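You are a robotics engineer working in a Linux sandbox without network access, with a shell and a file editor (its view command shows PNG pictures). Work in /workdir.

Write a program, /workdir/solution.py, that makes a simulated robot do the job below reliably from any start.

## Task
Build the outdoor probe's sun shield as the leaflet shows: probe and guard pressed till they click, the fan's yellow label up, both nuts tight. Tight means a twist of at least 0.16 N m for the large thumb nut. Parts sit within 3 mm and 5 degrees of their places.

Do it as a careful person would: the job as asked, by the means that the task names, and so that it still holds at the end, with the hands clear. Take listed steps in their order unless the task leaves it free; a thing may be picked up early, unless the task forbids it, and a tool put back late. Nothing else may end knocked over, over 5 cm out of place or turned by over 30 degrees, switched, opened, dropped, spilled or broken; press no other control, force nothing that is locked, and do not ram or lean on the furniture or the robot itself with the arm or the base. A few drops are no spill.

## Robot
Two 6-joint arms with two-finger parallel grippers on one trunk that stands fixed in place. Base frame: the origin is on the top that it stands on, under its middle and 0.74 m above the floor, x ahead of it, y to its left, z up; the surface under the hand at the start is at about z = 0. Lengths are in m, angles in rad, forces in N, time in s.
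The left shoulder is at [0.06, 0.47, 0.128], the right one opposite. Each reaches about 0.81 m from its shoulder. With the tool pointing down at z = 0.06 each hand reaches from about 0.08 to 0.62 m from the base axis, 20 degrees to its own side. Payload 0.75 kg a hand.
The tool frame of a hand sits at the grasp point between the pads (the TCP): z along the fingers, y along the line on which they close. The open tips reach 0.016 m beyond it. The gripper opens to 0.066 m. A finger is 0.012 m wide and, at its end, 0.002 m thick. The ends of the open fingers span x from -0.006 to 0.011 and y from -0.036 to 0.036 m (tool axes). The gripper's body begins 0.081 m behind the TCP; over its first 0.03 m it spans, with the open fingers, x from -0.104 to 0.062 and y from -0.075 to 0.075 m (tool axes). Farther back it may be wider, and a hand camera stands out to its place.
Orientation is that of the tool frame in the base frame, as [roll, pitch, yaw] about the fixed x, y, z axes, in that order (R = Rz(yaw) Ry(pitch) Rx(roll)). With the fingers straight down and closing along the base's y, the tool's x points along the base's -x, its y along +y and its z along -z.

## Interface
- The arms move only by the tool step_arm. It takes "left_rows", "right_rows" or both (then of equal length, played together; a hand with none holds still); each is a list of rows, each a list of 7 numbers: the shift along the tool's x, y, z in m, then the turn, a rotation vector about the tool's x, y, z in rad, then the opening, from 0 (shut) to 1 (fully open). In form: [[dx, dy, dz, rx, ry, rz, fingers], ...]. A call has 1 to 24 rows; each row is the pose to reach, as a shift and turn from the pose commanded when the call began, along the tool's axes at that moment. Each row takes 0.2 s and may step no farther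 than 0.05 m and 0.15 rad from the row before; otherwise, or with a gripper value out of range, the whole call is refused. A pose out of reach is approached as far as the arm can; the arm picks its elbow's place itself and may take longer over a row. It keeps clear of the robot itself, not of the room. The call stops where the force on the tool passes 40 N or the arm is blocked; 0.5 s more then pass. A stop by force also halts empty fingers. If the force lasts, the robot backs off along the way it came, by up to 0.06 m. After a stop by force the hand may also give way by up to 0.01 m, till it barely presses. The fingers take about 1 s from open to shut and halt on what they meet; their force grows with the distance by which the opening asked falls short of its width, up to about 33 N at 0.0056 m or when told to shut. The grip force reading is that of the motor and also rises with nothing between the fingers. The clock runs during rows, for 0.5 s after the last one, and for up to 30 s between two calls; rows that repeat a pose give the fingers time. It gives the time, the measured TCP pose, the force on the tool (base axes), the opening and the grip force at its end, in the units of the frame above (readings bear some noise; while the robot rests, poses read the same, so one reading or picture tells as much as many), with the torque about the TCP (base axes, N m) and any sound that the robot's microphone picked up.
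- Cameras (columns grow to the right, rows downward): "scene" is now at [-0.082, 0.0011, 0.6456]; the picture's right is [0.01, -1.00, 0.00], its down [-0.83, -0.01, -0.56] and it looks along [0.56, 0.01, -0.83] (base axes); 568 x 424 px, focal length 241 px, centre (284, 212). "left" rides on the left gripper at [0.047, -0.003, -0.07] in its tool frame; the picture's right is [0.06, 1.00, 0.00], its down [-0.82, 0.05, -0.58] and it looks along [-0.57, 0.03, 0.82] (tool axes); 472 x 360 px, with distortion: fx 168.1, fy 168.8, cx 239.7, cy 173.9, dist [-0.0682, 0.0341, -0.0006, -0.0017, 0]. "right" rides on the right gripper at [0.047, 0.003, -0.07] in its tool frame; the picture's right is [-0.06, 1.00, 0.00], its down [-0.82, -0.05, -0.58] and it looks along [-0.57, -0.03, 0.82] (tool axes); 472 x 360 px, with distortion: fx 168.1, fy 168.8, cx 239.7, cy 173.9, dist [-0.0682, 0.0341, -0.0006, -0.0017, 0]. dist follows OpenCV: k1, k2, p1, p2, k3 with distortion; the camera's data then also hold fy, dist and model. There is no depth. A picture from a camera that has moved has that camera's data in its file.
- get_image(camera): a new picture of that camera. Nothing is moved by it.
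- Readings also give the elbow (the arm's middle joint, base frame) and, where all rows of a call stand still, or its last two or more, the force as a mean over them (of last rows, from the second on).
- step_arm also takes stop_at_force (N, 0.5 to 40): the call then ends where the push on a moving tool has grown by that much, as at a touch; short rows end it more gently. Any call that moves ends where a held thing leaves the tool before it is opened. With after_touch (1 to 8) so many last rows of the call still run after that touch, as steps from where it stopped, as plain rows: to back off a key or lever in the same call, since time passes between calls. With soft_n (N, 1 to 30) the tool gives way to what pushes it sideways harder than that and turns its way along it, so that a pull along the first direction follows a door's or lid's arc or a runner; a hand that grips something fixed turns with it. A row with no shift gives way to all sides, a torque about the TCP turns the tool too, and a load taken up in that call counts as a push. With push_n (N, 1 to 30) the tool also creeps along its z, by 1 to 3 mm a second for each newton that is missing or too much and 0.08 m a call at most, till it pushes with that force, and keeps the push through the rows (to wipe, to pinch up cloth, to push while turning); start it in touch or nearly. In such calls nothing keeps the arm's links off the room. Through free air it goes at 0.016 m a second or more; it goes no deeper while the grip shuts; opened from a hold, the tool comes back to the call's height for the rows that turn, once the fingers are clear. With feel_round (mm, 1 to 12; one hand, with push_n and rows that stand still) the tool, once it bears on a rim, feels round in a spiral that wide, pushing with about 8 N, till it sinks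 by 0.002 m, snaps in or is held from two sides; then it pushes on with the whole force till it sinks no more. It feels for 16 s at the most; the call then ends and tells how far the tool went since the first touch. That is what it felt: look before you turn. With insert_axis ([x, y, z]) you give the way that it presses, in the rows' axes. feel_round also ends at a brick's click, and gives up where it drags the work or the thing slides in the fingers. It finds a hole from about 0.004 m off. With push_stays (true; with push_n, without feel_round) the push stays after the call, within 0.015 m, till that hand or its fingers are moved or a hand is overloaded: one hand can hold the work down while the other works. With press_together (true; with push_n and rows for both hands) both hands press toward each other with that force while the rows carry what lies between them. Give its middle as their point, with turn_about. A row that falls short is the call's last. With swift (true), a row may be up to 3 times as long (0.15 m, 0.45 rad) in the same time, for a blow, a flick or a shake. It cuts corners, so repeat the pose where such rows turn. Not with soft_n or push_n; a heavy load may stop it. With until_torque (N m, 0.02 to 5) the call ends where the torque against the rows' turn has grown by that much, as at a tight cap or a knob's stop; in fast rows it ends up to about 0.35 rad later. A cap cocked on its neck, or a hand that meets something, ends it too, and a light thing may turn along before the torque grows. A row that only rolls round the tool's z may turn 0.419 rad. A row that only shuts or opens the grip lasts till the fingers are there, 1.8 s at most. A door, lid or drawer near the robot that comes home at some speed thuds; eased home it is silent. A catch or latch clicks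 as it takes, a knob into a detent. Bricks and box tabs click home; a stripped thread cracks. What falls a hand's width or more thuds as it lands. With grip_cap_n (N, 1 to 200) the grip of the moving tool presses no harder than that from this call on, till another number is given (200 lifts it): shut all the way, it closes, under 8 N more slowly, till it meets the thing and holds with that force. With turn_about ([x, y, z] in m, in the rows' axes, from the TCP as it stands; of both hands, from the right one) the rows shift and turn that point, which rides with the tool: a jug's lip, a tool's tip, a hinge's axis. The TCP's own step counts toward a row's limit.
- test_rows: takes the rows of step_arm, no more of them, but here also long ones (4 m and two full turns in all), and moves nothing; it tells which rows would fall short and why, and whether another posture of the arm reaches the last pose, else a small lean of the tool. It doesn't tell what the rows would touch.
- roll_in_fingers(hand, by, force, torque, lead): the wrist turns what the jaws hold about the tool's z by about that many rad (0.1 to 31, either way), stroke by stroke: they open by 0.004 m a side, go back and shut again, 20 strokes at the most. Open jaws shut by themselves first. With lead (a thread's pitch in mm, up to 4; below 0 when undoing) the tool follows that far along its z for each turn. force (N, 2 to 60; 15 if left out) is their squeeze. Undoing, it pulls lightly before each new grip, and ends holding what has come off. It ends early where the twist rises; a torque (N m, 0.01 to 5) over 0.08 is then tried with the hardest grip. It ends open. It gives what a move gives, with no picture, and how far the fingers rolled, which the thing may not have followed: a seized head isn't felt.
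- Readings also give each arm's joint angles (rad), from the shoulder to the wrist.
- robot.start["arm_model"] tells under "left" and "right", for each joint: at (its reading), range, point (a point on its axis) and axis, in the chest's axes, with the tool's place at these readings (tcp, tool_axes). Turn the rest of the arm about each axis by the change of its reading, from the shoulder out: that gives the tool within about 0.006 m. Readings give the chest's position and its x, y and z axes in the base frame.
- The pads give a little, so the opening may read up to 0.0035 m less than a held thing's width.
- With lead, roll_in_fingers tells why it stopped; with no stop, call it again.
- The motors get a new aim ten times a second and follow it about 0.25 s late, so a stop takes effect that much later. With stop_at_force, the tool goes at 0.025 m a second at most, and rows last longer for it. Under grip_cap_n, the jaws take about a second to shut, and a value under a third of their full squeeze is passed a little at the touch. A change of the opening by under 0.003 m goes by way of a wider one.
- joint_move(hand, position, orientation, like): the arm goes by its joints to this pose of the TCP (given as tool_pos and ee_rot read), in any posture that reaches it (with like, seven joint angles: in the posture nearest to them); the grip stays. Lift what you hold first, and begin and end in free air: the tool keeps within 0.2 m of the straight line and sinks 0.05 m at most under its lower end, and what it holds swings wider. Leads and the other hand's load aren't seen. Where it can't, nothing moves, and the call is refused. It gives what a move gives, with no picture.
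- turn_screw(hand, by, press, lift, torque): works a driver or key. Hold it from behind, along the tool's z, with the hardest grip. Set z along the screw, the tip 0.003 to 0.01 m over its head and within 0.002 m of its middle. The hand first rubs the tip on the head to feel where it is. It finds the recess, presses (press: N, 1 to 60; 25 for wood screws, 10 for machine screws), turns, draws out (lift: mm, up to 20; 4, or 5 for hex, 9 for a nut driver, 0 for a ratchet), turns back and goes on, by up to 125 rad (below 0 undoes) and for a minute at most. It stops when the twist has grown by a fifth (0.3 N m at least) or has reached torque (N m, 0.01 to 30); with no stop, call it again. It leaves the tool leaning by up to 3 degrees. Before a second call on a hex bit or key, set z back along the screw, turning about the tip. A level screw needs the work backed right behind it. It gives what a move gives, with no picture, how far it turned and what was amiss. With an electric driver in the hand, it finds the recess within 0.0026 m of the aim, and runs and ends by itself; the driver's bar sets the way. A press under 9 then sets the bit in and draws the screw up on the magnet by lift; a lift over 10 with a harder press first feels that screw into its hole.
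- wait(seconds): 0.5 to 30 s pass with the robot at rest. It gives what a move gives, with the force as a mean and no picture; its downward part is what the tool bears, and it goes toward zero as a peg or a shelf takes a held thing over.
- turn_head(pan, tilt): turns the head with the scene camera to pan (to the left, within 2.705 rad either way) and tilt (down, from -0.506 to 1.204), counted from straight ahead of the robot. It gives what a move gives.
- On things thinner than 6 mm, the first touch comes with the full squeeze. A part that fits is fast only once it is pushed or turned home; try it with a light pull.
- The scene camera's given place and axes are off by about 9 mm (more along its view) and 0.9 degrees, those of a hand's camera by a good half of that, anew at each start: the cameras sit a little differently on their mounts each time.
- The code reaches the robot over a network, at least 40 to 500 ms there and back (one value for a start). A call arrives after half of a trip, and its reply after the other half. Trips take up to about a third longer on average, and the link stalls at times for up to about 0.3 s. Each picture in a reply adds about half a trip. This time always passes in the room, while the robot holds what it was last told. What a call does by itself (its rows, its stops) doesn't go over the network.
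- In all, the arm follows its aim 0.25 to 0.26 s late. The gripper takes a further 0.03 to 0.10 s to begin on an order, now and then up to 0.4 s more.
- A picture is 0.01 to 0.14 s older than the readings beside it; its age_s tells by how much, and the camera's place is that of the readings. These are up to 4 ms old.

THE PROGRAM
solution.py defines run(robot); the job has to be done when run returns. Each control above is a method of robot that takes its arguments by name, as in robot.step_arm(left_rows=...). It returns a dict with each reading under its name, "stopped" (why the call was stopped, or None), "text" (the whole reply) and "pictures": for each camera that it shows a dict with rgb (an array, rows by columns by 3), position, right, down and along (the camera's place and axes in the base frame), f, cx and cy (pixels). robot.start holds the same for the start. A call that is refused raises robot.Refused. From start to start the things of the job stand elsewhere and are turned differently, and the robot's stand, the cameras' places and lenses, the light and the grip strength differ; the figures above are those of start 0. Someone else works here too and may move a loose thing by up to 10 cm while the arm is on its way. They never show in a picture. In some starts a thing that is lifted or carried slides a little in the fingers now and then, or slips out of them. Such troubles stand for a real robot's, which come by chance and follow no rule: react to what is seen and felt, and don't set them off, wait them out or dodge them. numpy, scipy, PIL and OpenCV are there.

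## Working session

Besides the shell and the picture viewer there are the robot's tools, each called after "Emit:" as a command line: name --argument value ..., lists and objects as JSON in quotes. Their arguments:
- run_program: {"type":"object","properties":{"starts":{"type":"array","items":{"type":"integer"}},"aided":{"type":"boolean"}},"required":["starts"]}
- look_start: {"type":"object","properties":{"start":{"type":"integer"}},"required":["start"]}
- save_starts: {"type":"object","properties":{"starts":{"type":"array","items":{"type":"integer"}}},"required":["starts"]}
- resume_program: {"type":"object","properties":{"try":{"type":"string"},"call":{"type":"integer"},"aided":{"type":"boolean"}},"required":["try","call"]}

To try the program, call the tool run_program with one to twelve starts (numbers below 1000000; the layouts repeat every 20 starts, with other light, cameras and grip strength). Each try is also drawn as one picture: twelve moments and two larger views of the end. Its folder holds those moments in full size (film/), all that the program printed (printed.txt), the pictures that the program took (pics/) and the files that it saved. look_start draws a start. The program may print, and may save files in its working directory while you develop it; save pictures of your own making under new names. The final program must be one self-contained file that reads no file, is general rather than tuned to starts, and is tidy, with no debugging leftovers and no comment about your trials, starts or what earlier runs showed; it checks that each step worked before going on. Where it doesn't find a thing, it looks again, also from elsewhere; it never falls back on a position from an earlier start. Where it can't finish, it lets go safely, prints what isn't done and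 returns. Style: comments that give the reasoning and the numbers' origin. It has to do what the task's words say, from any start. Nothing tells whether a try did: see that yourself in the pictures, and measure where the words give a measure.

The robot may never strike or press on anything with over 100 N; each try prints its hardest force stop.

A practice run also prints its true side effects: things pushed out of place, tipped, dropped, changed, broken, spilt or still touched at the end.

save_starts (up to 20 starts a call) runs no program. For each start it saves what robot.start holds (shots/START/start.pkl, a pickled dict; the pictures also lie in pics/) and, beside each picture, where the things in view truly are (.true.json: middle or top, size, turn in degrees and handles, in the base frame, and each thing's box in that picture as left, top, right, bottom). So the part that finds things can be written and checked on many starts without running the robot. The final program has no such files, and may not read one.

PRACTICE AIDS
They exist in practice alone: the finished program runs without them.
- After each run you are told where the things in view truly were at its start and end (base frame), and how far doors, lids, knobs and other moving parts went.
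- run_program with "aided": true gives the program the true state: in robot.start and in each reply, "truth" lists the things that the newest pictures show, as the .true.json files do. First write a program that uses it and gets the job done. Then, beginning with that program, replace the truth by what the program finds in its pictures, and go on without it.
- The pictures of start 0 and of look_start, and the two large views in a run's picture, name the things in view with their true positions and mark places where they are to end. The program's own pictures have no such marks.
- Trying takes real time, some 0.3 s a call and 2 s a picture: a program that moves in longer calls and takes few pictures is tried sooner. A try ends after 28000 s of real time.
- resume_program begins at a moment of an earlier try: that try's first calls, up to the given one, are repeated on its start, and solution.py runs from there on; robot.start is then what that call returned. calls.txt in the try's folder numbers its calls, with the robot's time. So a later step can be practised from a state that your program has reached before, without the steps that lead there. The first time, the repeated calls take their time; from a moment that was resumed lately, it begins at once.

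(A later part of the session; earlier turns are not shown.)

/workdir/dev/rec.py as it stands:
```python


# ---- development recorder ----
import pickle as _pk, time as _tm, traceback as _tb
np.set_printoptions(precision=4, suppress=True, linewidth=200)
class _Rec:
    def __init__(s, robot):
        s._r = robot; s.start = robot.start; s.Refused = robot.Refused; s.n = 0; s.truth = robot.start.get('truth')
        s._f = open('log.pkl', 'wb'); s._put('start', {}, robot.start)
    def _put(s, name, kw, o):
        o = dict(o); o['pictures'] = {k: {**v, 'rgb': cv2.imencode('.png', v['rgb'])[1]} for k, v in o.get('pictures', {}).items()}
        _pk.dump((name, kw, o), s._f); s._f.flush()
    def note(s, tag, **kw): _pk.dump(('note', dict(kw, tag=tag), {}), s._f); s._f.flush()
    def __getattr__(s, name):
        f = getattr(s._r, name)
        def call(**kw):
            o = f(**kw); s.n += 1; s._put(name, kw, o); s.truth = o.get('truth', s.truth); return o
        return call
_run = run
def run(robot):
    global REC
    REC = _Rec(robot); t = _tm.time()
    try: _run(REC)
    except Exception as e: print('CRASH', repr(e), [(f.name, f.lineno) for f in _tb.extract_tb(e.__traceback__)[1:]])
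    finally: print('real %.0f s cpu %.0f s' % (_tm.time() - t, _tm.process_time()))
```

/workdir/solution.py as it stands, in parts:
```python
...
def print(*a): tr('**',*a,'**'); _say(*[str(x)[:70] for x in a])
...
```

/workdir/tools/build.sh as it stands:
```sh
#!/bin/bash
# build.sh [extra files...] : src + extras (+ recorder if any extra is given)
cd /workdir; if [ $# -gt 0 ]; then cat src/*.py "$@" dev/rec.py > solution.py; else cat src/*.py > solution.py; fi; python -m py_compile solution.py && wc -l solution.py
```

Emit:
run_program --starts '[205,248,201,202,203,204,207,229,230,232,233,234]' --aided true

```text
start 205: the program ran to its end; ended at 220 s after 102 calls; force stops 0; side effects: none; picture: runs/040_start205/film.png
truly, at the start (base frame, m): shield foot middle [0.378, 0.105, 0.073], turned -89.0 degrees; louvre ring middle [0.263, 0.444, 0.012], turned -83.0 degrees; short spacer middle [0.134, -0.089, 0.008], turned 27.0 degrees; short spacer middle [0.335, -0.021, 0.013], turned 175.0 degrees; louvre ring middle [0.28, 0.305, 0.012], turned -83.0 degrees; short spacer middle [0.152, -0.195, 0.008], turned -132.0 degrees; short spacer middle [0.196, -0.053, 0.008], turned 26.0 degrees; louvre ring middle [0.402, 0.461, 0.012], turned -83.0 degrees; short spacer middle [0.269, 0.193, 0.008], turned -50.0 degrees; short spacer middle [0.5, 0.026, 0.008], turned 2.0 degrees; fan deck middle [0.419, 0.322, 0.017], turned -83.0 degrees; small fan middle [0.42, -0.218, 0.015], turned -94.0 degrees; shield roof middle [0.432, -0.083, 0.019], turned -90.0 degrees; long spacer middle [0.47, 0.106, 0.019], turned 129.0 degrees; long spacer middle [0.281, -0.111, 0.024], turned 33.0 degrees; long probe middle [0.5, 0.072,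 0.022], turned -5.0 degrees
truly, at the end (base frame, m): shield foot middle [0.378, 0.105, 0.073], turned -89.0 degrees; louvre ring middle [0.263, 0.444, 0.012], turned -83.0 degrees; short spacer middle [0.134, -0.089, 0.008], turned 27.0 degrees; short spacer middle [0.335, -0.021, 0.013], turned 175.0 degrees; louvre ring middle [0.28, 0.305, 0.012], turned -83.0 degrees; short spacer middle [0.152, -0.195, 0.008], turned -132.0 degrees; short spacer middle [0.196, -0.053, 0.008], turned 26.0 degrees; louvre ring middle [0.402, 0.461, 0.012], turned -83.0 degrees; short spacer middle [0.269, 0.193, 0.008], turned -50.0 degrees; short spacer middle [0.5, 0.026, 0.008], turned 2.0 degrees; fan deck middle [0.419, 0.322, 0.017], turned -83.0 degrees; small fan middle [0.42, -0.218, 0.015], turned -94.0 degrees; shield roof middle [0.432, -0.083, 0.019], turned -90.0 degrees; long spacer middle [0.47, 0.106, 0.019], turned 129.0 degrees; long spacer middle [0.281, -0.111, 0.024], turned 34.0 degrees; long probe middle [0.378, 0.105, 0.041], turned 56.0 degrees
The sun shield is built.
sim 220 s, 102 calls
real 392 s cpu 32 s

start 248: the program ran to its end; ended at 259 s after 125 calls; force stops 0; side effects: none; picture: runs/040_start248/film.png
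truly, at the start (base frame, m): shield foot middle [0.386, 0.132, 0.073], turned 86.0 degrees; louvre ring middle [0.294, 0.44, 0.012], turned -90.0 degrees; short spacer middle [0.431, -0.033, 0.013], turned -154.0 degrees; short spacer middle [0.099, -0.252, 0.008], turned -8.0 degrees; louvre ring middle [0.294, 0.3, 0.012], turned -90.0 degrees; short spacer middle [0.375, -0.207, 0.013], turned 117.0 degrees; short spacer middle [0.43, 0.004, 0.008], turned -9.0 degrees; louvre ring middle [0.434, 0.439, 0.012], turned -90.0 degrees; short spacer middle [0.633, -0.192, 0.008], turned -60.0 degrees; short spacer middle [0.129, 0.004, 0.008], turned -27.0 degrees; fan deck middle [0.434, 0.299, 0.017], turned -90.0 degrees; small fan middle [0.446, -0.121, 0.015], turned -167.0 degrees; shield roof middle [0.164, 0.094, 0.014], turned -96.0 degrees; long spacer middle [0.081, -0.099, 0.019], turned -65.0 degrees; long spacer middle [0.312, -0.252, 0.024], turned -83.0 degrees; long probe middle [0.203, -0.174, 0.022], turned -52.0 degrees
truly, at the end (base frame, m): shield foot middle [0.386, 0.132, 0.073], turned 86.0 degrees; louvre ring middle [0.294, 0.44, 0.012], turned -90.0 degrees; short spacer middle [0.431, -0.033, 0.013], turned -154.0 degrees; short spacer middle [0.099, -0.252, 0.008], turned -8.0 degrees; louvre ring middle [0.294, 0.3, 0.012], turned -90.0 degrees; short spacer middle [0.375, -0.207, 0.013], turned 117.0 degrees; short spacer middle [0.43, 0.004, 0.008], turned -9.0 degrees; louvre ring middle [0.434, 0.439, 0.012], turned -90.0 degrees; short spacer middle [0.129, 0.004, 0.008], turned -27.0 degrees; fan deck middle [0.434, 0.299, 0.017], turned -90.0 degrees; small fan middle [0.446, -0.121, 0.015], turned -167.0 degrees;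 shield roof middle [0.164, 0.094, 0.014], turned -96.0 degrees; long spacer middle [0.081, -0.099, 0.019], turned -65.0 degrees; long spacer middle [0.312, -0.252, 0.024], turned -83.0 degrees; long probe middle [0.385, 0.132, 0.041], turned 17.0 degrees; sintered probe guard middle [0.385, 0.132, 0.057], turned 34.0 degrees
The sun shield is built.
sim 259 s, 125 calls
real 445 s cpu 36 s

start 201: the program ran to its end; ended at 233 s after 112 calls; force stops 0; side effects: none; picture: runs/040_start201/film.png
truly, at the start (base frame, m): shield foot middle [0.395, 0.092, 0.073], turned -86.0 degrees; louvre ring middle [0.259, 0.424, 0.012], turned -79.0 degrees; short spacer middle [0.215, 0.129, 0.008], turned 70.0 degrees; short spacer middle [0.246, 0.05, 0.008], turned 151.0 degrees; louvre ring middle [0.285, 0.286, 0.012], turned -79.0 degrees; short spacer middle [0.415, -0.193, 0.013], turned -56.0 degrees; short spacer middle [0.519, -0.231, 0.008], turned -14.0 degrees; louvre ring middle [0.396, 0.45, 0.012], turned -79.0 degrees; short spacer middle [0.299, -0.266, 0.013], turned -88.0 degrees; short spacer middle [0.19, 0.093, 0.008], turned 36.0 degrees; fan deck middle [0.422, 0.313, 0.017], turned -79.0 degrees; small fan middle [0.114, -0.119, 0.01], turned -65.0 degrees; shield roof middle [0.423, -0.098, 0.019], turned -176.0 degrees; long spacer middle [0.1, -0.199, 0.019], turned -34.0 degrees; long spacer middle [0.563, -0.189, 0.019], turned -119.0 degrees; long probe middle [0.34, -0.012, 0.027], turned 118.0 degrees
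truly, at the end (base frame, m): shield foot middle [0.395, 0.092, 0.073], turned -86.0 degrees; louvre ring middle [0.259, 0.424, 0.012], turned -79.0 degrees; louvre ring middle [0.285, 0.286, 0.012], turned -79.0 degrees; short spacer middle [0.415, -0.192, 0.013], turned -56.0 degrees; short spacer middle [0.519, -0.231, 0.008], turned -14.0 degrees; louvre ring middle [0.396, 0.45, 0.012], turned -79.0 degrees; short spacer middle [0.299, -0.264, 0.013], turned -88.0 degrees; fan deck middle [0.422, 0.313, 0.017], turned -79.0 degrees; small fan middle [0.114, -0.119, 0.01], turned -65.0 degrees; shield roof middle [0.423, -0.097, 0.019], turned -176.0 degrees; long spacer middle [0.1, -0.199, 0.019], turned -34.0 degrees; long spacer middle [0.563, -0.189, 0.019], turned -119.0 degrees; long probe middle [0.395, 0.092, 0.041], turned 137.0 degrees; sintered probe guard middle [0.394, 0.092, 0.057], turned 140.0 degrees; large thumb nut middle [0.341, -0.256, 0.012], turned 93.0 degrees; large thumb nut middle [0.17, -0.048, 0.007], turned 22.0 degrees
Setback: the probe is not as it was
The sun shield is built.
sim 233 s, 112 calls
real 394 s cpu 37 s

start 202: the program ran to its end; ended at 214 s after 104 calls; force stops 0; side effects: none; picture: runs/040_start202/film.png
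truly, at the start (base frame, m): shield foot middle [0.369, 0.101, 0.073], turned -90.0 degrees; louvre ring middle [0.286, 0.422, 0.012], turned -95.0 degrees; short spacer middle [0.652, -0.189, 0.008], turned -149.0 degrees; short spacer middle [0.219, 0.131, 0.008], turned -137.0 degrees; louvre ring middle [0.261, 0.274, 0.012], turned -171.0 degrees; short spacer middle [0.134, -0.235, 0.008], turned 150.0 degrees; short spacer middle [0.436, -0.245, 0.013], turned 24.0 degrees; louvre ring middle [0.426, 0.41, 0.012], turned -95.0 degrees; short spacer middle [0.252, 0.069, 0.008], turned 150.0 degrees; fan deck middle [0.413, 0.27, 0.017], turned -95.0 degrees; small fan middle [0.108, -0.167, 0.01], turned 88.0 degrees; shield roof middle [0.432, -0.083, 0.019], turned -90.0 degrees; long spacer middle [0.326, -0.078, 0.024], turned -10.0 degrees; long spacer middle [0.293, -0.169, 0.024], turned -150.0 degrees; long probe middle [0.498, 0.135, 0.022], turned 146.0 degrees; sintered probe guard middle [0.166, -0.042, 0.013], turned -89.0 degrees
truly, at the end (base frame, m): shield foot middle [0.369, 0.101, 0.073], turned -90.0 degrees; louvre ring middle [0.286, 0.422, 0.012], turned -95.0 degrees; short spacer middle [0.219, 0.131, 0.008], turned -137.0 degrees; louvre ring middle [0.261, 0.274, 0.012], turned -171.0 degrees; short spacer middle [0.134, -0.235, 0.008], turned 150.0 degrees; short spacer middle [0.436, -0.245, 0.013], turned 24.0 degrees; louvre ring middle [0.426, 0.41, 0.012], turned -95.0 degrees; short spacer middle [0.197, 0.027, 0.008], turned -54.0 degrees; fan deck middle [0.413, 0.27, 0.017], turned -95.0 degrees; small fan middle [0.108, -0.167, 0.01], turned 88.0 degrees; shield roof middle [0.432, -0.083, 0.019], turned -90.0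 degrees; long spacer middle [0.326, -0.078, 0.024], turned -10.0 degrees; long spacer middle [0.293, -0.169, 0.024], turned -150.0 degrees; long probe middle [0.369, 0.101, 0.041], turned -168.0 degrees; sintered probe guard middle [0.369, 0.101, 0.057], turned -12.0 degrees; large thumb nut middle [0.271, 0.147, 0.007], turned 158.0 degrees
The sun shield is built.
sim 214 s, 104 calls
real 377 s cpu 32 s

start 203: the program ran to its end; ended at 266 s after 125 calls; force stops 0; side effects: none; picture: runs/040_start203/film.png
truly, at the start (base frame, m): shield foot middle [0.393, 0.071, 0.073], turned 172.0 degrees; louvre ring middle [0.283, 0.391, 0.012], turned -92.0 degrees; short spacer middle [0.156, 0.033, 0.008], turned -50.0 degrees; short spacer middle [0.232, -0.032, 0.008], turned -51.0 degrees; louvre ring middle [0.279, 0.252, 0.012], turned -92.0 degrees; short spacer middle [0.316, -0.353, 0.008], turned -110.0 degrees; short spacer middle [0.437, -0.244, 0.013], turned 164.0 degrees; louvre ring middle [0.423, 0.388, 0.012], turned -92.0 degrees; short spacer middle [0.193, -0.14, 0.008], turned -7.0 degrees; short spacer middle [0.256, 0.081, 0.008], turned -111.0 degrees; fan deck middle [0.419, 0.248, 0.017], turned -92.0 degrees; small fan middle [0.296, -0.277, 0.015], turned 121.0 degrees; shield roof middle [0.432, -0.133, 0.019], turned -90.0 degrees; long spacer middle [0.617, -0.315, 0.019], turned -77.0 degrees; long spacer middle [0.215, -0.336, 0.019], turned -78.0 degrees; long probe middle [0.129, 0.096, 0.022], turned -37.0 degrees
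truly, at the end (base frame, m): shield foot middle [0.393, 0.071, 0.073], turned 172.0 degrees; louvre ring middle [0.283, 0.391, 0.012], turned -92.0 degrees; short spacer middle [0.156, 0.033, 0.008], turned -50.0 degrees; short spacer middle [0.232, -0.032, 0.008], turned -51.0 degrees; louvre ring middle [0.279, 0.252, 0.012], turned -92.0 degrees; short spacer middle [0.316, -0.353, 0.008], turned -110.0 degrees; short spacer middle [0.437, -0.244, 0.013], turned 164.0 degrees; louvre ring middle [0.423, 0.388, 0.012], turned -92.0 degrees; short spacer middle [0.193, -0.14, 0.008], turned -7.0 degrees; short spacer middle [0.256, 0.081, 0.008], turned -111.0 degrees; fan deck middle [0.419, 0.248, 0.017], turned -92.0 degrees; small fan middle [0.296, -0.277, 0.015], turned 121.0 degrees; shield roof middle [0.432, -0.133, 0.019], turned -90.0 degrees; long spacer middle [0.617, -0.315, 0.019], turned -77.0 degrees; long spacer middle [0.215, -0.336, 0.019], turned -78.0 degrees; long probe middle [0.393, 0.072, 0.041], turned -56.0 degrees
The sun shield is built.
sim 266 s, 125 calls
real 440 s cpu 37 s

start 204: the program ran to its end; ended at 262 s after 126 calls; force stops 0; side effects: none; picture: runs/040_start204/film.png
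truly, at the start (base frame, m): shield foot middle [0.362, 0.098, 0.073], turned 101.0 degrees; louvre ring middle [0.263, 0.446, 0.012], turned -85.0 degrees; short spacer middle [0.233, -0.283, 0.013], turned 61.0 degrees; short spacer middle [0.581, -0.189, 0.008], turned 164.0 degrees; louvre ring middle [0.275, 0.307, 0.012], turned -85.0 degrees; short spacer middle [0.266, -0.073, 0.013], turned 139.0 degrees; short spacer middle [0.155, -0.189, 0.008], turned -24.0 degrees; louvre ring middle [0.402, 0.459, 0.012], turned -85.0 degrees; short spacer middle [0.329, -0.272, 0.013], turned -159.0 degrees; short spacer middle [0.663, -0.206, 0.008], turned 135.0 degrees; fan deck middle [0.415, 0.32, 0.017], turned -85.0 degrees; small fan middle [0.219, 0.122, 0.01], turned 40.0 degrees; shield roof middle [0.432, -0.083, 0.019], turned -90.0 degrees; long spacer middle [0.272, -0.028, 0.024], turned 29.0 degrees; long spacer middle [0.269, -0.259, 0.024], turned 133.0 degrees; long probe middle [0.521, -0.148, 0.022], turned -22.0 degrees
truly, at the end (base frame, m): shield foot middle [0.362, 0.099, 0.073], turned 101.0 degrees; louvre ring middle [0.263, 0.446, 0.012], turned -85.0 degrees; short spacer middle [0.233, -0.283, 0.013], turned 61.0 degrees; louvre ring middle [0.275, 0.307, 0.012], turned -85.0 degrees; short spacer middle [0.266, -0.073, 0.013], turned 139.0 degrees; short spacer middle [0.155, -0.189, 0.008], turned -24.0 degrees; louvre ring middle [0.402, 0.459, 0.012], turned -85.0 degrees; short spacer middle [0.329, -0.272, 0.013], turned -159.0 degrees; fan deck middle [0.415, 0.32, 0.017], turned -85.0 degrees; small fan middle [0.219, 0.122, 0.01], turned 40.0 degrees; shield roof middle [0.432, -0.083, 0.019], turned -90.0 degrees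; long spacer middle [0.272, -0.028, 0.024], turned 29.0 degrees; long spacer middle [0.269, -0.259, 0.024], turned 134.0 degrees; long probe middle [0.362, 0.098, 0.041], turned 141.0 degrees; sintered probe guard middle [0.361, 0.098, 0.057], turned 172.0 degrees; large thumb nut middle [0.49, 0.098, 0.007], turned 149.0 degrees
The sun shield is built.
sim 262 s, 126 calls
real 456 s cpu 37 s

start 207: the program ran to its end; ended at 276 s after 122 calls; force stops 0; side effects: none; picture: runs/040_start207/film.png
truly, at the start (base frame, m): shield foot middle [0.365, 0.106, 0.073], turned 84.0 degrees; louvre ring middle [0.289, 0.445, 0.012], turned -99.0 degrees; short spacer middle [0.345, -0.213, 0.013], turned 172.0 degrees; short spacer middle [0.189, -0.244, 0.008], turned 135.0 degrees; louvre ring middle [0.267, 0.306, 0.012], turned -99.0 degrees; short spacer middle [0.347, -0.164, 0.013], turned 107.0 degrees; short spacer middle [0.424, -0.221, 0.013], turned 74.0 degrees; louvre ring middle [0.428, 0.422, 0.012], turned -99.0 degrees; short spacer middle [0.159, 0.062, 0.008], turned -11.0 degrees; short spacer middle [0.192, -0.064, 0.008], turned 94.0 degrees; fan deck middle [0.405, 0.284, 0.017], turned -99.0 degrees; small fan middle [0.597, -0.163, 0.01], turned -129.0 degrees; shield roof middle [0.432, -0.083, 0.019], turned -90.0 degrees; long spacer middle [0.326, -0.058, 0.024], turned -55.0 degrees; long spacer middle [0.588, -0.241, 0.019], turned -156.0 degrees; long probe middle [0.493, 0.124, 0.022], turned -34.0 degrees
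truly, at the end (base frame, m): shield foot middle [0.365, 0.106, 0.073], turned 84.0 degrees; louvre ring middle [0.289, 0.445, 0.012], turned -99.0 degrees; short spacer middle [0.345, -0.213, 0.013], turned 172.0 degrees; short spacer middle [0.189, -0.244, 0.008], turned 135.0 degrees; louvre ring middle [0.267, 0.306, 0.012], turned -99.0 degrees; short spacer middle [0.347, -0.164, 0.013], turned 107.0 degrees; short spacer middle [0.424, -0.221, 0.013], turned 74.0 degrees; louvre ring middle [0.428, 0.422, 0.012], turned -99.0 degrees; short spacer middle [0.159, 0.062, 0.008], turned -11.0 degrees; short spacer middle [0.192, -0.064, 0.008], turned 94.0 degrees; fan deck middle [0.405, 0.284, 0.017], turned -99.0 degrees; small fan middle [0.597, -0.163, 0.01], turned -129.0 degrees; shield roof middle [0.432, -0.083, 0.019], turned -90.0 degrees; long spacer middle [0.326, -0.058, 0.024], turned -55.0 degrees; long spacer middle [0.588, -0.241, 0.019], turned -156.0 degrees; long probe middle [0.365, 0.106, 0.041], turned 5.0 degrees
The sun shield is built.
sim 276 s, 122 calls
real 450 s cpu 36 s

start 229: the program ran to its end; ended at 234 s after 104 calls; force stops 0; side effects: none; picture: runs/040_start229/film.png
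truly, at the start (base frame, m): shield foot middle [0.373, 0.114, 0.073], turned -88.0 degrees; louvre ring middle [0.27, 0.438, 0.012], turned -91.0 degrees; short spacer middle [0.133, -0.102, 0.008], turned -87.0 degrees; short spacer middle [0.409, -0.266, 0.013], turned 126.0 degrees; louvre ring middle [0.268, 0.298, 0.012], turned -91.0 degrees; short spacer middle [0.41, -0.307, 0.008], turned -165.0 degrees; short spacer middle [0.164, 0.002, 0.008], turned 171.0 degrees; louvre ring middle [0.41, 0.436, 0.012], turned -91.0 degrees; short spacer middle [0.162, -0.248, 0.008], turned 2.0 degrees; short spacer middle [0.601, -0.158, 0.008], turned 164.0 degrees; fan deck middle [0.408, 0.296, 0.017], turned -91.0 degrees; small fan middle [0.581, -0.22, 0.01], turned 89.0 degrees; shield roof middle [0.432, -0.083, 0.019], turned -90.0 degrees; long spacer middle [0.492, 0.029, 0.019], turned -102.0 degrees; long spacer middle [0.31, -0.015, 0.024], turned -98.0 degrees; long probe middle [0.231, -0.213, 0.027], turned 9.0 degrees
truly, at the end (base frame, m): shield foot middle [0.373, 0.114, 0.073], turned -88.0 degrees; louvre ring middle [0.27, 0.438, 0.012], turned -91.0 degrees; short spacer middle [0.133, -0.102, 0.008], turned -87.0 degrees; short spacer middle [0.409, -0.266, 0.013], turned 126.0 degrees; louvre ring middle [0.268, 0.298, 0.012], turned -91.0 degrees; short spacer middle [0.41, -0.307, 0.008], turned -165.0 degrees; short spacer middle [0.164, 0.002, 0.008], turned 171.0 degrees; louvre ring middle [0.41, 0.436, 0.012], turned -91.0 degrees; short spacer middle [0.162, -0.248, 0.008], turned 2.0 degrees; short spacer middle [0.601, -0.158, 0.008], turned 164.0 degrees; fan deck middle [0.408, 0.296, 0.017], turned -91.0 degrees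; small fan middle [0.581, -0.22, 0.01], turned 89.0 degrees; shield roof middle [0.432, -0.083, 0.019], turned -90.0 degrees; long spacer middle [0.492, 0.029, 0.019], turned -102.0 degrees; long spacer middle [0.31, -0.015, 0.024], turned -98.0 degrees; long probe middle [0.373, 0.114, 0.041], turned 81.0 degrees
The sun shield is built.
sim 233 s, 104 calls
real 392 s cpu 32 s

start 230: the program ran to its end; ended at 310 s after 135 calls; force stops 0; side effects: none; picture: runs/040_start230/film.png
truly, at the start (base frame, m): shield foot middle [0.404, 0.121, 0.073], turned -88.0 degrees; louvre ring middle [0.293, 0.444, 0.012], turned -88.0 degrees; short spacer middle [0.254, -0.045, 0.013], turned 30.0 degrees; short spacer middle [0.318, -0.307, 0.008], turned 59.0 degrees; louvre ring middle [0.297, 0.304, 0.012], turned -88.0 degrees; short spacer middle [0.392, -0.282, 0.013], turned -150.0 degrees; short spacer middle [0.555, -0.24, 0.008], turned -67.0 degrees; louvre ring middle [0.433, 0.448, 0.012], turned -88.0 degrees; short spacer middle [0.167, -0.121, 0.008], turned 124.0 degrees; short spacer middle [0.106, -0.223, 0.008], turned 174.0 degrees; fan deck middle [0.436, 0.308, 0.017], turned -88.0 degrees; small fan middle [0.362, -0.213, 0.015], turned 118.0 degrees; shield roof middle [0.432, -0.083, 0.019], turned -90.0 degrees; long spacer middle [0.511, 0.004, 0.019], turned -19.0 degrees; long spacer middle [0.454, -0.206, 0.024], turned 61.0 degrees; long probe middle [0.27, 0.198, 0.022], turned -156.0 degrees
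truly, at the end (base frame, m): shield foot middle [0.404, 0.121, 0.073], turned -88.0 degrees; louvre ring middle [0.293, 0.444, 0.012], turned -88.0 degrees; louvre ring middle [0.297, 0.304, 0.012], turned -88.0 degrees; short spacer middle [0.392, -0.282, 0.013], turned -150.0 degrees; short spacer middle [0.555, -0.24, 0.008], turned -67.0 degrees; louvre ring middle [0.433, 0.448, 0.012], turned -88.0 degrees; fan deck middle [0.436, 0.308, 0.017], turned -88.0 degrees; small fan middle [0.362, -0.213, 0.015], turned 118.0 degrees; shield roof middle [0.432, -0.083, 0.019], turned -90.0 degrees; long spacer middle [0.511, 0.004, 0.019], turned -19.0 degrees; long spacer middle [0.454, -0.206, 0.024], turned 61.0 degrees; long probe middle [0.403, 0.121, 0.041], turned -107.0 degrees; sintered probe guard middle [0.402, 0.121, 0.057], turned 153.0 degrees; large thumb nut middle [0.282, -0.209, 0.012], turned -150.0 degrees; large thumb nut middle [0.449, 0.013, 0.007], turned -102.0 degrees; green t-shirt middle [0.307, -0.488, 0.039], its own corners (two of the hem, then the upper outer ends) [[0.388, -0.492, 0.006], [0.312, -0.511, 0.005], [0.291, -0.39, 0.005], [0.368, -0.561, 0.007]], the middle of its top edge [0.215, -0.435, 0.006], 17% lying open
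Setback: the probe guard is not as it was
The sun shield is built.
sim 310 s, 135 calls
real 532 s cpu 45 s

start 232: the program ran to its end; ended at 211 s after 104 calls; force stops 0; side effects: none; picture: runs/040_start232/film.png
truly, at the start (base frame, m): shield foot middle [0.381, 0.134, 0.073], turned -91.0 degrees; louvre ring middle [0.274, 0.455, 0.012], turned -93.0 degrees; short spacer middle [0.363, -0.202, 0.013], turned 33.0 degrees; short spacer middle [0.279, 0.065, 0.008], turned 121.0 degrees; louvre ring middle [0.267, 0.315, 0.012], turned -93.0 degrees; short spacer middle [0.622, -0.154, 0.008], turned 87.0 degrees; short spacer middle [0.14, -0.289, 0.008], turned 52.0 degrees; louvre ring middle [0.414, 0.448, 0.012], turned -93.0 degrees; short spacer middle [0.215, -0.002, 0.008], turned -119.0 degrees; fan deck middle [0.407, 0.308, 0.017], turned -93.0 degrees; small fan middle [0.407, -0.248, 0.015], turned -43.0 degrees; shield roof middle [0.444, -0.098, 0.019], turned -102.0 degrees; long spacer middle [0.435, 0.006, 0.019], turned -79.0 degrees; long spacer middle [0.537, -0.142, 0.019], turned 114.0 degrees; long probe middle [0.478, 0.081, 0.022], turned 59.0 degrees; sintered probe guard middle [0.285, -0.03, 0.018], turned -16.0 degrees
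truly, at the end (base frame, m): shield foot middle [0.381, 0.134, 0.073], turned -91.0 degrees; louvre ring middle [0.274, 0.455, 0.012], turned -93.0 degrees; short spacer middle [0.363, -0.202, 0.013], turned 33.0 degrees; louvre ring middle [0.267, 0.315, 0.012], turned -93.0 degrees; short spacer middle [0.14, -0.289, 0.008], turned 52.0 degrees; louvre ring middle [0.414, 0.448, 0.012], turned -93.0 degrees; short spacer middle [0.215, -0.002, 0.008], turned -119.0 degrees; short spacer middle [0.132, 0.103, 0.008], turned -26.0 degrees; fan deck middle [0.407, 0.308, 0.017], turned -93.0 degrees; small fan middle [0.407, -0.248, 0.015], turned -43.0 degrees; shield roof middle [0.444, -0.098, 0.019], turned -102.0 degrees; long spacer middle [0.435, 0.006, 0.019], turned -79.0 degrees; long spacer middle [0.537, -0.142, 0.019], turned 114.0 degrees; long probe middle [0.381, 0.133, 0.041], turned 124.0 degrees; sintered probe guard middle [0.38, 0.133, 0.057], turned 43.0 degrees; large thumb nut middle [0.214, -0.118, 0.009], turned 2.0 degrees
The sun shield is built.
sim 211 s, 104 calls
real 374 s cpu 33 s

start 233: the program ran to its end; ended at 266 s after 128 calls; force stops 0; side effects: none; picture: runs/040_start233/film.png
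truly, at the start (base frame, m): shield foot middle [0.357, 0.062, 0.073], turned 158.0 degrees; louvre ring middle [0.304, 0.39, 0.012], turned -92.0 degrees; short spacer middle [0.095, -0.324, 0.008], turned 4.0 degrees; short spacer middle [0.243, -0.228, 0.013], turned 122.0 degrees; louvre ring middle [0.3, 0.25, 0.012], turned -92.0 degrees; short spacer middle [0.12, -0.063, 0.008], turned 164.0 degrees; short spacer middle [0.327, -0.351, 0.008], turned 2.0 degrees; louvre ring middle [0.444, 0.386, 0.012], turned -92.0 degrees; short spacer middle [0.426, -0.328, 0.013], turned -150.0 degrees; short spacer middle [0.197, -0.137, 0.008], turned -151.0 degrees; fan deck middle [0.44, 0.246, 0.017], turned -92.0 degrees; small fan middle [0.264, -0.281, 0.015], turned -155.0 degrees; shield roof middle [0.429, -0.148, 0.019], turned 127.0 degrees; long spacer middle [0.481, -0.013, 0.019], turned 83.0 degrees; long spacer middle [0.389, -0.352, 0.019], turned -73.0 degrees; long probe middle [0.23, 0.076, 0.022], turned 149.0 degrees
truly, at the end (base frame, m): shield foot middle [0.357, 0.062, 0.073], turned 158.0 degrees; louvre ring middle [0.304, 0.39, 0.012], turned -92.0 degrees; short spacer middle [0.095, -0.324, 0.008], turned 4.0 degrees; short spacer middle [0.243, -0.228, 0.013], turned 122.0 degrees; louvre ring middle [0.3, 0.25, 0.012], turned -92.0 degrees; short spacer middle [0.12, -0.063, 0.008], turned 164.0 degrees; short spacer middle [0.327, -0.351, 0.008], turned 2.0 degrees; louvre ring middle [0.444, 0.386, 0.012], turned -92.0 degrees; short spacer middle [0.426, -0.328, 0.013], turned -150.0 degrees; short spacer middle [0.197, -0.137, 0.008], turned -151.0 degrees; fan deck middle [0.44, 0.246, 0.017], turned -92.0 degrees;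 small fan middle [0.264, -0.281, 0.015], turned -155.0 degrees; shield roof middle [0.429, -0.148, 0.019], turned 127.0 degrees; long spacer middle [0.481, -0.013, 0.019], turned 83.0 degrees; long spacer middle [0.389, -0.352, 0.019], turned -73.0 degrees; long probe middle [0.357, 0.062, 0.041], turned 112.0 degrees
The sun shield is built.
sim 266 s, 128 calls
real 472 s cpu 39 s

start 234: the program ran to its end; ended at 496 s after 207 calls; force stops 0; side effects: none; picture: runs/040_start234/film.png
truly, at the start (base frame, m): shield foot middle [0.367, 0.107, 0.073], turned -90.0 degrees; louvre ring middle [0.289, 0.445, 0.012], turned -90.0 degrees; short spacer middle [0.234, 0.135, 0.008], turned 172.0 degrees; short spacer middle [0.341, 0.004, 0.008], turned 137.0 degrees; louvre ring middle [0.289, 0.305, 0.012], turned -90.0 degrees; short spacer middle [0.32, -0.069, 0.013], turned -141.0 degrees; short spacer middle [0.297, -0.131, 0.013], turned 24.0 degrees; louvre ring middle [0.429, 0.446, 0.012], turned -90.0 degrees; short spacer middle [0.276, -0.026, 0.013], turned -131.0 degrees; short spacer middle [0.181, -0.005, 0.008], turned -168.0 degrees; fan deck middle [0.429, 0.306, 0.017], turned -90.0 degrees; small fan middle [0.154, -0.289, 0.01], turned -62.0 degrees; shield roof middle [0.433, -0.101, 0.019], turned -143.0 degrees; long spacer middle [0.508, 0.127, 0.019], turned 116.0 degrees; long spacer middle [0.396, -0.216, 0.024], turned -24.0 degrees; long probe middle [0.264, -0.111, 0.027], turned -107.0 degrees
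truly, at the end (base frame, m): shield foot middle [0.367, 0.107, 0.073], turned -90.0 degrees; louvre ring middle [0.289, 0.445, 0.012], turned -90.0 degrees; short spacer middle [0.341, 0.004, 0.008], turned 137.0 degrees; louvre ring middle [0.289, 0.305, 0.012], turned -90.0 degrees; short spacer middle [0.32, -0.069, 0.013], turned -141.0 degrees; short spacer middle [0.297, -0.131, 0.013], turned 24.0 degrees; louvre ring middle [0.429, 0.446, 0.012], turned -90.0 degrees; fan deck middle [0.429, 0.306, 0.017], turned -90.0 degrees; small fan middle [0.154, -0.289, 0.01], turned -62.0 degrees; shield roof middle [0.433, -0.101, 0.019], turned -143.0 degrees; long spacer middle [0.508, 0.127, 0.019], turned 116.0 degrees; long spacer middle [0.396, -0.216, 0.024], turned -24.0 degrees; long probe middle [0.367, 0.107, 0.041], turned -32.0 degrees; sintered probe guard middle [0.366, 0.107, 0.057], turned 176.0 degrees; large thumb nut middle [0.164, -0.142, 0.007], turned -1.0 degrees; large thumb nut middle [0.216, 0.085, 0.007], turned -92.0 degrees
Setback: the probe guard has slipped out of the fingers
The sun shield is built.
sim 496 s, 207 calls
real 816 s cpu 128 s
```

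```bash
cd /workdir; for r in runs/040_*; do echo == $r; tail -n +3 $r/trace.txt | sed 's/\*\* The sun.*//' | cut -c1-600; echo; done
```

```text
== runs/040_start201
0 probe #53 stk82 [L30#56 loc48 EXAM#58 SEEK probe 0.70 (340 -11 27)t0 true(0.1 -0.8 0.5)T0 ** Setback: the probe is not as it was **
0 probe #65 [L30#65 loc65 v(-1.3 -0.3 -1.2) o10.5] hold88 stk46 v BLOCK F9(0.8 0.3 2.4) v p6 <#82 heard: snap> p9 p0 |#85 stk85 ok TRUE(-0.0 0.0 0.0)T1
1 probe gua #88 [L30#88 loc100 v o12.3] hold95 stk66 v v v <#106 heard: snap> p6 p0 |#109 stk83 ok TRUE(-1.0 0.0 0.5)T1 

== runs/040_start202
0 probe #53 stk82 [L30#56 loc89 v o10.4] hold87 stk62 v v v <#74 heard: snap> p6 p0 |#77 stk83 ok TRUE(-0.0 -0.0 1.0)T1
1 probe gua #80 [L30#80 loc100 v o11.8] hold95 stk81 v v v <#98 heard: snap> p6 p0 |#101 stk79 ok TRUE(0.0 0.0 0.5)T0 

== runs/040_start203
0 probe #53 stk77 [L30#55 loc80 v o10.5] hold87 stk73 v(-1.5 -0.1 -0.9) BLOCK F9(0.4 -0.1 2.6) v p6 <#73 heard: snap> p9 p0 |#76 stk77 ok TRUE(0.0 1.0 -0.0)T3
1 probe gua #79 [R30#79 loc89 v o11.6] down hold100 BLOCK F7(0.1 0.2 0.7) @(180 -20 12) [L30#98 loc97 v o11.9] hold100 stk81 v v v <#119 heard: snap> p6 p0 |#122 stk75 ok 

== runs/040_start204
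0 probe #53 stk84 [R30#56 loc92 v o10.5] down hold78 BLOCK F9(1.6 -0.0 1.2) @(180 32 22) [L30#75 loc82 v o10.5] hold87 stk60 v(-1.7 0.5 -0.8) BLOCK F9(0.5 0.6 2.4) v p6 <#96 heard: snap> p9 p0 |#99 stk86 ok TRUE(0.0 -1.0 0.0)T1
1 probe gua #102 [L30#102 loc94 v o11.3] hold84 stk77 v v v <#120 heard: snap> p6 p0 |#123 stk86 ok TRUE(-1.0 -1.0 0.5)T1 

== runs/040_start205
0 probe #53 stk88 [L30#56 loc83 v o10.6] hold85 stk63 v <#72 heard: snap> v p0 |#75 stk87 ok TRUE(-1.0 0.0 1.0)T2
1 probe gua #78 [L36#78 loc78 v o11.8] hold74/87(1 0 -3) stk73 v v v <#96 heard: snap> p6 p0 |#99 stk86 ok 

== runs/040_start207
0 probe #53 stk86 [L30#56 loc85 v o10.7] hold88 stk64 v BLOCK F8(0.4 0.0 3.3) v p6 <#74 heard: snap> p9 p0 |#77 stk89 ok TRUE(0.0 0.0 -0.0)T1
1 probe gua #80 [R30#80 loc94 v o11.8] down hold100t3 v @(220 50 13) [L30#96 loc95 v o12.2] hold100 stk78 v v v(-0.6 -1.4 -0.1) <#116 heard: snap> p6 p0 |#119 stk92 ok 

== runs/040_start229
0 probe #53 stk87 [L42#56 loc80 v(1.5 0.4 -0.3) o10.6] hold86 stk52 v(-1.4 0.1 -0.6) BLOCK F8(0.6 0.4 2.9) v p6 <#73 heard: snap> p9 p0 |#76 stk83 ok TRUE(-1.0 0.0 -0.0)T4
1 probe gua #79 [L36#79 loc86 v o12.2] hold91 stk77 v v v <#98 heard: snap> p6 p0 |#101 stk87 ok 

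== runs/040_start230
0 probe #53 stk88 [L30#56 loc84 v(0.1 -1.6 0.5) o10.6] hold80 stk68 v BLOCK F10(0.7 0.1 2.8) v p6 <#73 heard: snap> p9 p0 |#76 stk93 ok TRUE(-1.0 0.0 -0.0)T1
1 probe gua #79 [R30#79 loc6 EXAM#82 SEEK probe 0.95 (246 -230 19)t2 truenone ** Setback: the probe guard is not as it was **
1 probe gua #89 [R30#89 loc94t2 v o12.2] down hold100 BLOCK F8(1.9 0.8 0.7) @(180 32 13) [L30#109 loc95 v o11.8] hold90 stk82 v v v <#129 heard: snap> p6 p0 |#132 stk91 ok TRUE(-2.0 0.0 0.5)T2 

== runs/040_start232
0 probe #53 stk80 [L30#56 loc92 v o10.6] hold81 stk69 v <#73 heard: snap> v p0 |#76 stk89 ok TRUE(0.0 -0.0 1.0)T0
1 probe gua #79 [L30#79 loc97 v o12.2] hold65(1 -0 -2)t4 stk83 v v v(1.5 -1.4 0.9) <#98 heard: snap> p6 p0 |#101 stk89 ok TRUE(-1.0 -1.0 0.5)T1 

== runs/040_start233
0 probe #53 stk74 [L30#55 loc88 v(-1.6 0.7 -1.0) o10.4] hold85 stk66 v BLOCK F7(0.2 -0.5 4.2) hold88 stk62 v BLOCK F8(1.3 0.4 3.5) v(-0.6 1.2 1.0) p6 <#81 heard: snap> p9 p0 |#84 stk82 ok TRUE(0.0 1.0 -0.0)T3
1 probe gua #87 [R30#87 loc94 v o11.6] down hold100 v @(229 0 12) [L30#103 loc95 v o12.0] hold100 stk77 v v v <#122 heard: snap> p6 p0 |#125 stk79 ok 

== runs/040_start234
0 probe #53 stk84 [L30#56 loc87 v o10.5] hold86 stk66 v BLOCK F9(0.4 0.7 2.2) v p6 <#74 heard: snap> p9 p0 |#77 stk86 ok TRUE(-1.0 0.0 0.0)T2
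1 probe gua #80 [R30#80 loc86 v(-1.4 -0.7 -2.1) o11.7] down <#90 heard: thud> <#91 stopped in row 3 (right hand): the held thing left the tool; the commanded pose is now the measured one> ** Setback: the probe guard has slipped out of the fingers **
1 probe gua #94 AGAIN#94 anc1 stk91 stk79 stk82 SEEK probe 1.12 (158 11 7)t90 truenone SEEK short 1.35 (179 -0 8)t0 true(10.1 1.0 -0.0)T0 [L20e#147 loc52t90 v o24.3] down hold63/84(1 -1 -1) BLOCK F8(1.0 1.1 3.0) @(151 -61 7)t90 [R-40#164 loc95t90 v(-1.8 -0.2 0.2) o11.7] down hold100t3 v @(150 49 12) [L30#181 loc95 v o12.1] hold95 stk84 v v v <#201 heard: snap> p6 p0 |#204 stk84 ok TRUE(-1.0 0.0 0.5)T1 

== runs/040_start248
0 probe #53 stk82 [L30#56 loc74 v o10.6] hold81(-0 0 -2) stk61 v BLOCK F9(0.4 0.3 2.5) v p6 <#74 heard: snap> p9 p0 |#77 stk84 ok TRUE(-2.0 0.0 1.0)T4
1 probe gua #80 [R30#80 loc67 v o11.9] down hold100(2 -0 1) BLOCK F8(1.6 0.3 1.1) @(160 -38 13) [L30#98 loc95 v o12.1] hold100 stk82 v v v <#119 heard: snap> p6 p0 |#122 stk86 ok TRUE(-1.0 0.0 0.5)T2 
```

```bash
cd /workdir; tools/build.sh; awk 'length>120' solution.py | wc -l; grep -n -i "truth\|open(\|pickle\|start [0-9]\|trial" solution.py | head; python - <<'EOF'
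import ast,re,collections
s=open('/workdir/solution.py').read(); t=ast.parse(s)
w=collections.Counter(re.findall(r'\w+',s))
print([n.name for n in ast.walk(t) if isinstance(n,(ast.FunctionDef,ast.ClassDef)) and w[n.name]<2],
      [n.id for n in ast.walk(t) if isinstance(n,ast.Name) and isinstance(n.ctx,ast.Store) and w[n.id]<2])
EOF
cp solution.py dev/solution_041.py; cp -r src dev/src_041; df -h /workdir | tail -1; free -m | head -2
```

```text
2389 solution.py
0
[] []
/dev/vda        252G  8.5G   73G  11% /
               total        used        free      shared  buff/cache   available
Mem:            3984         367        3639          13         202        3616
```

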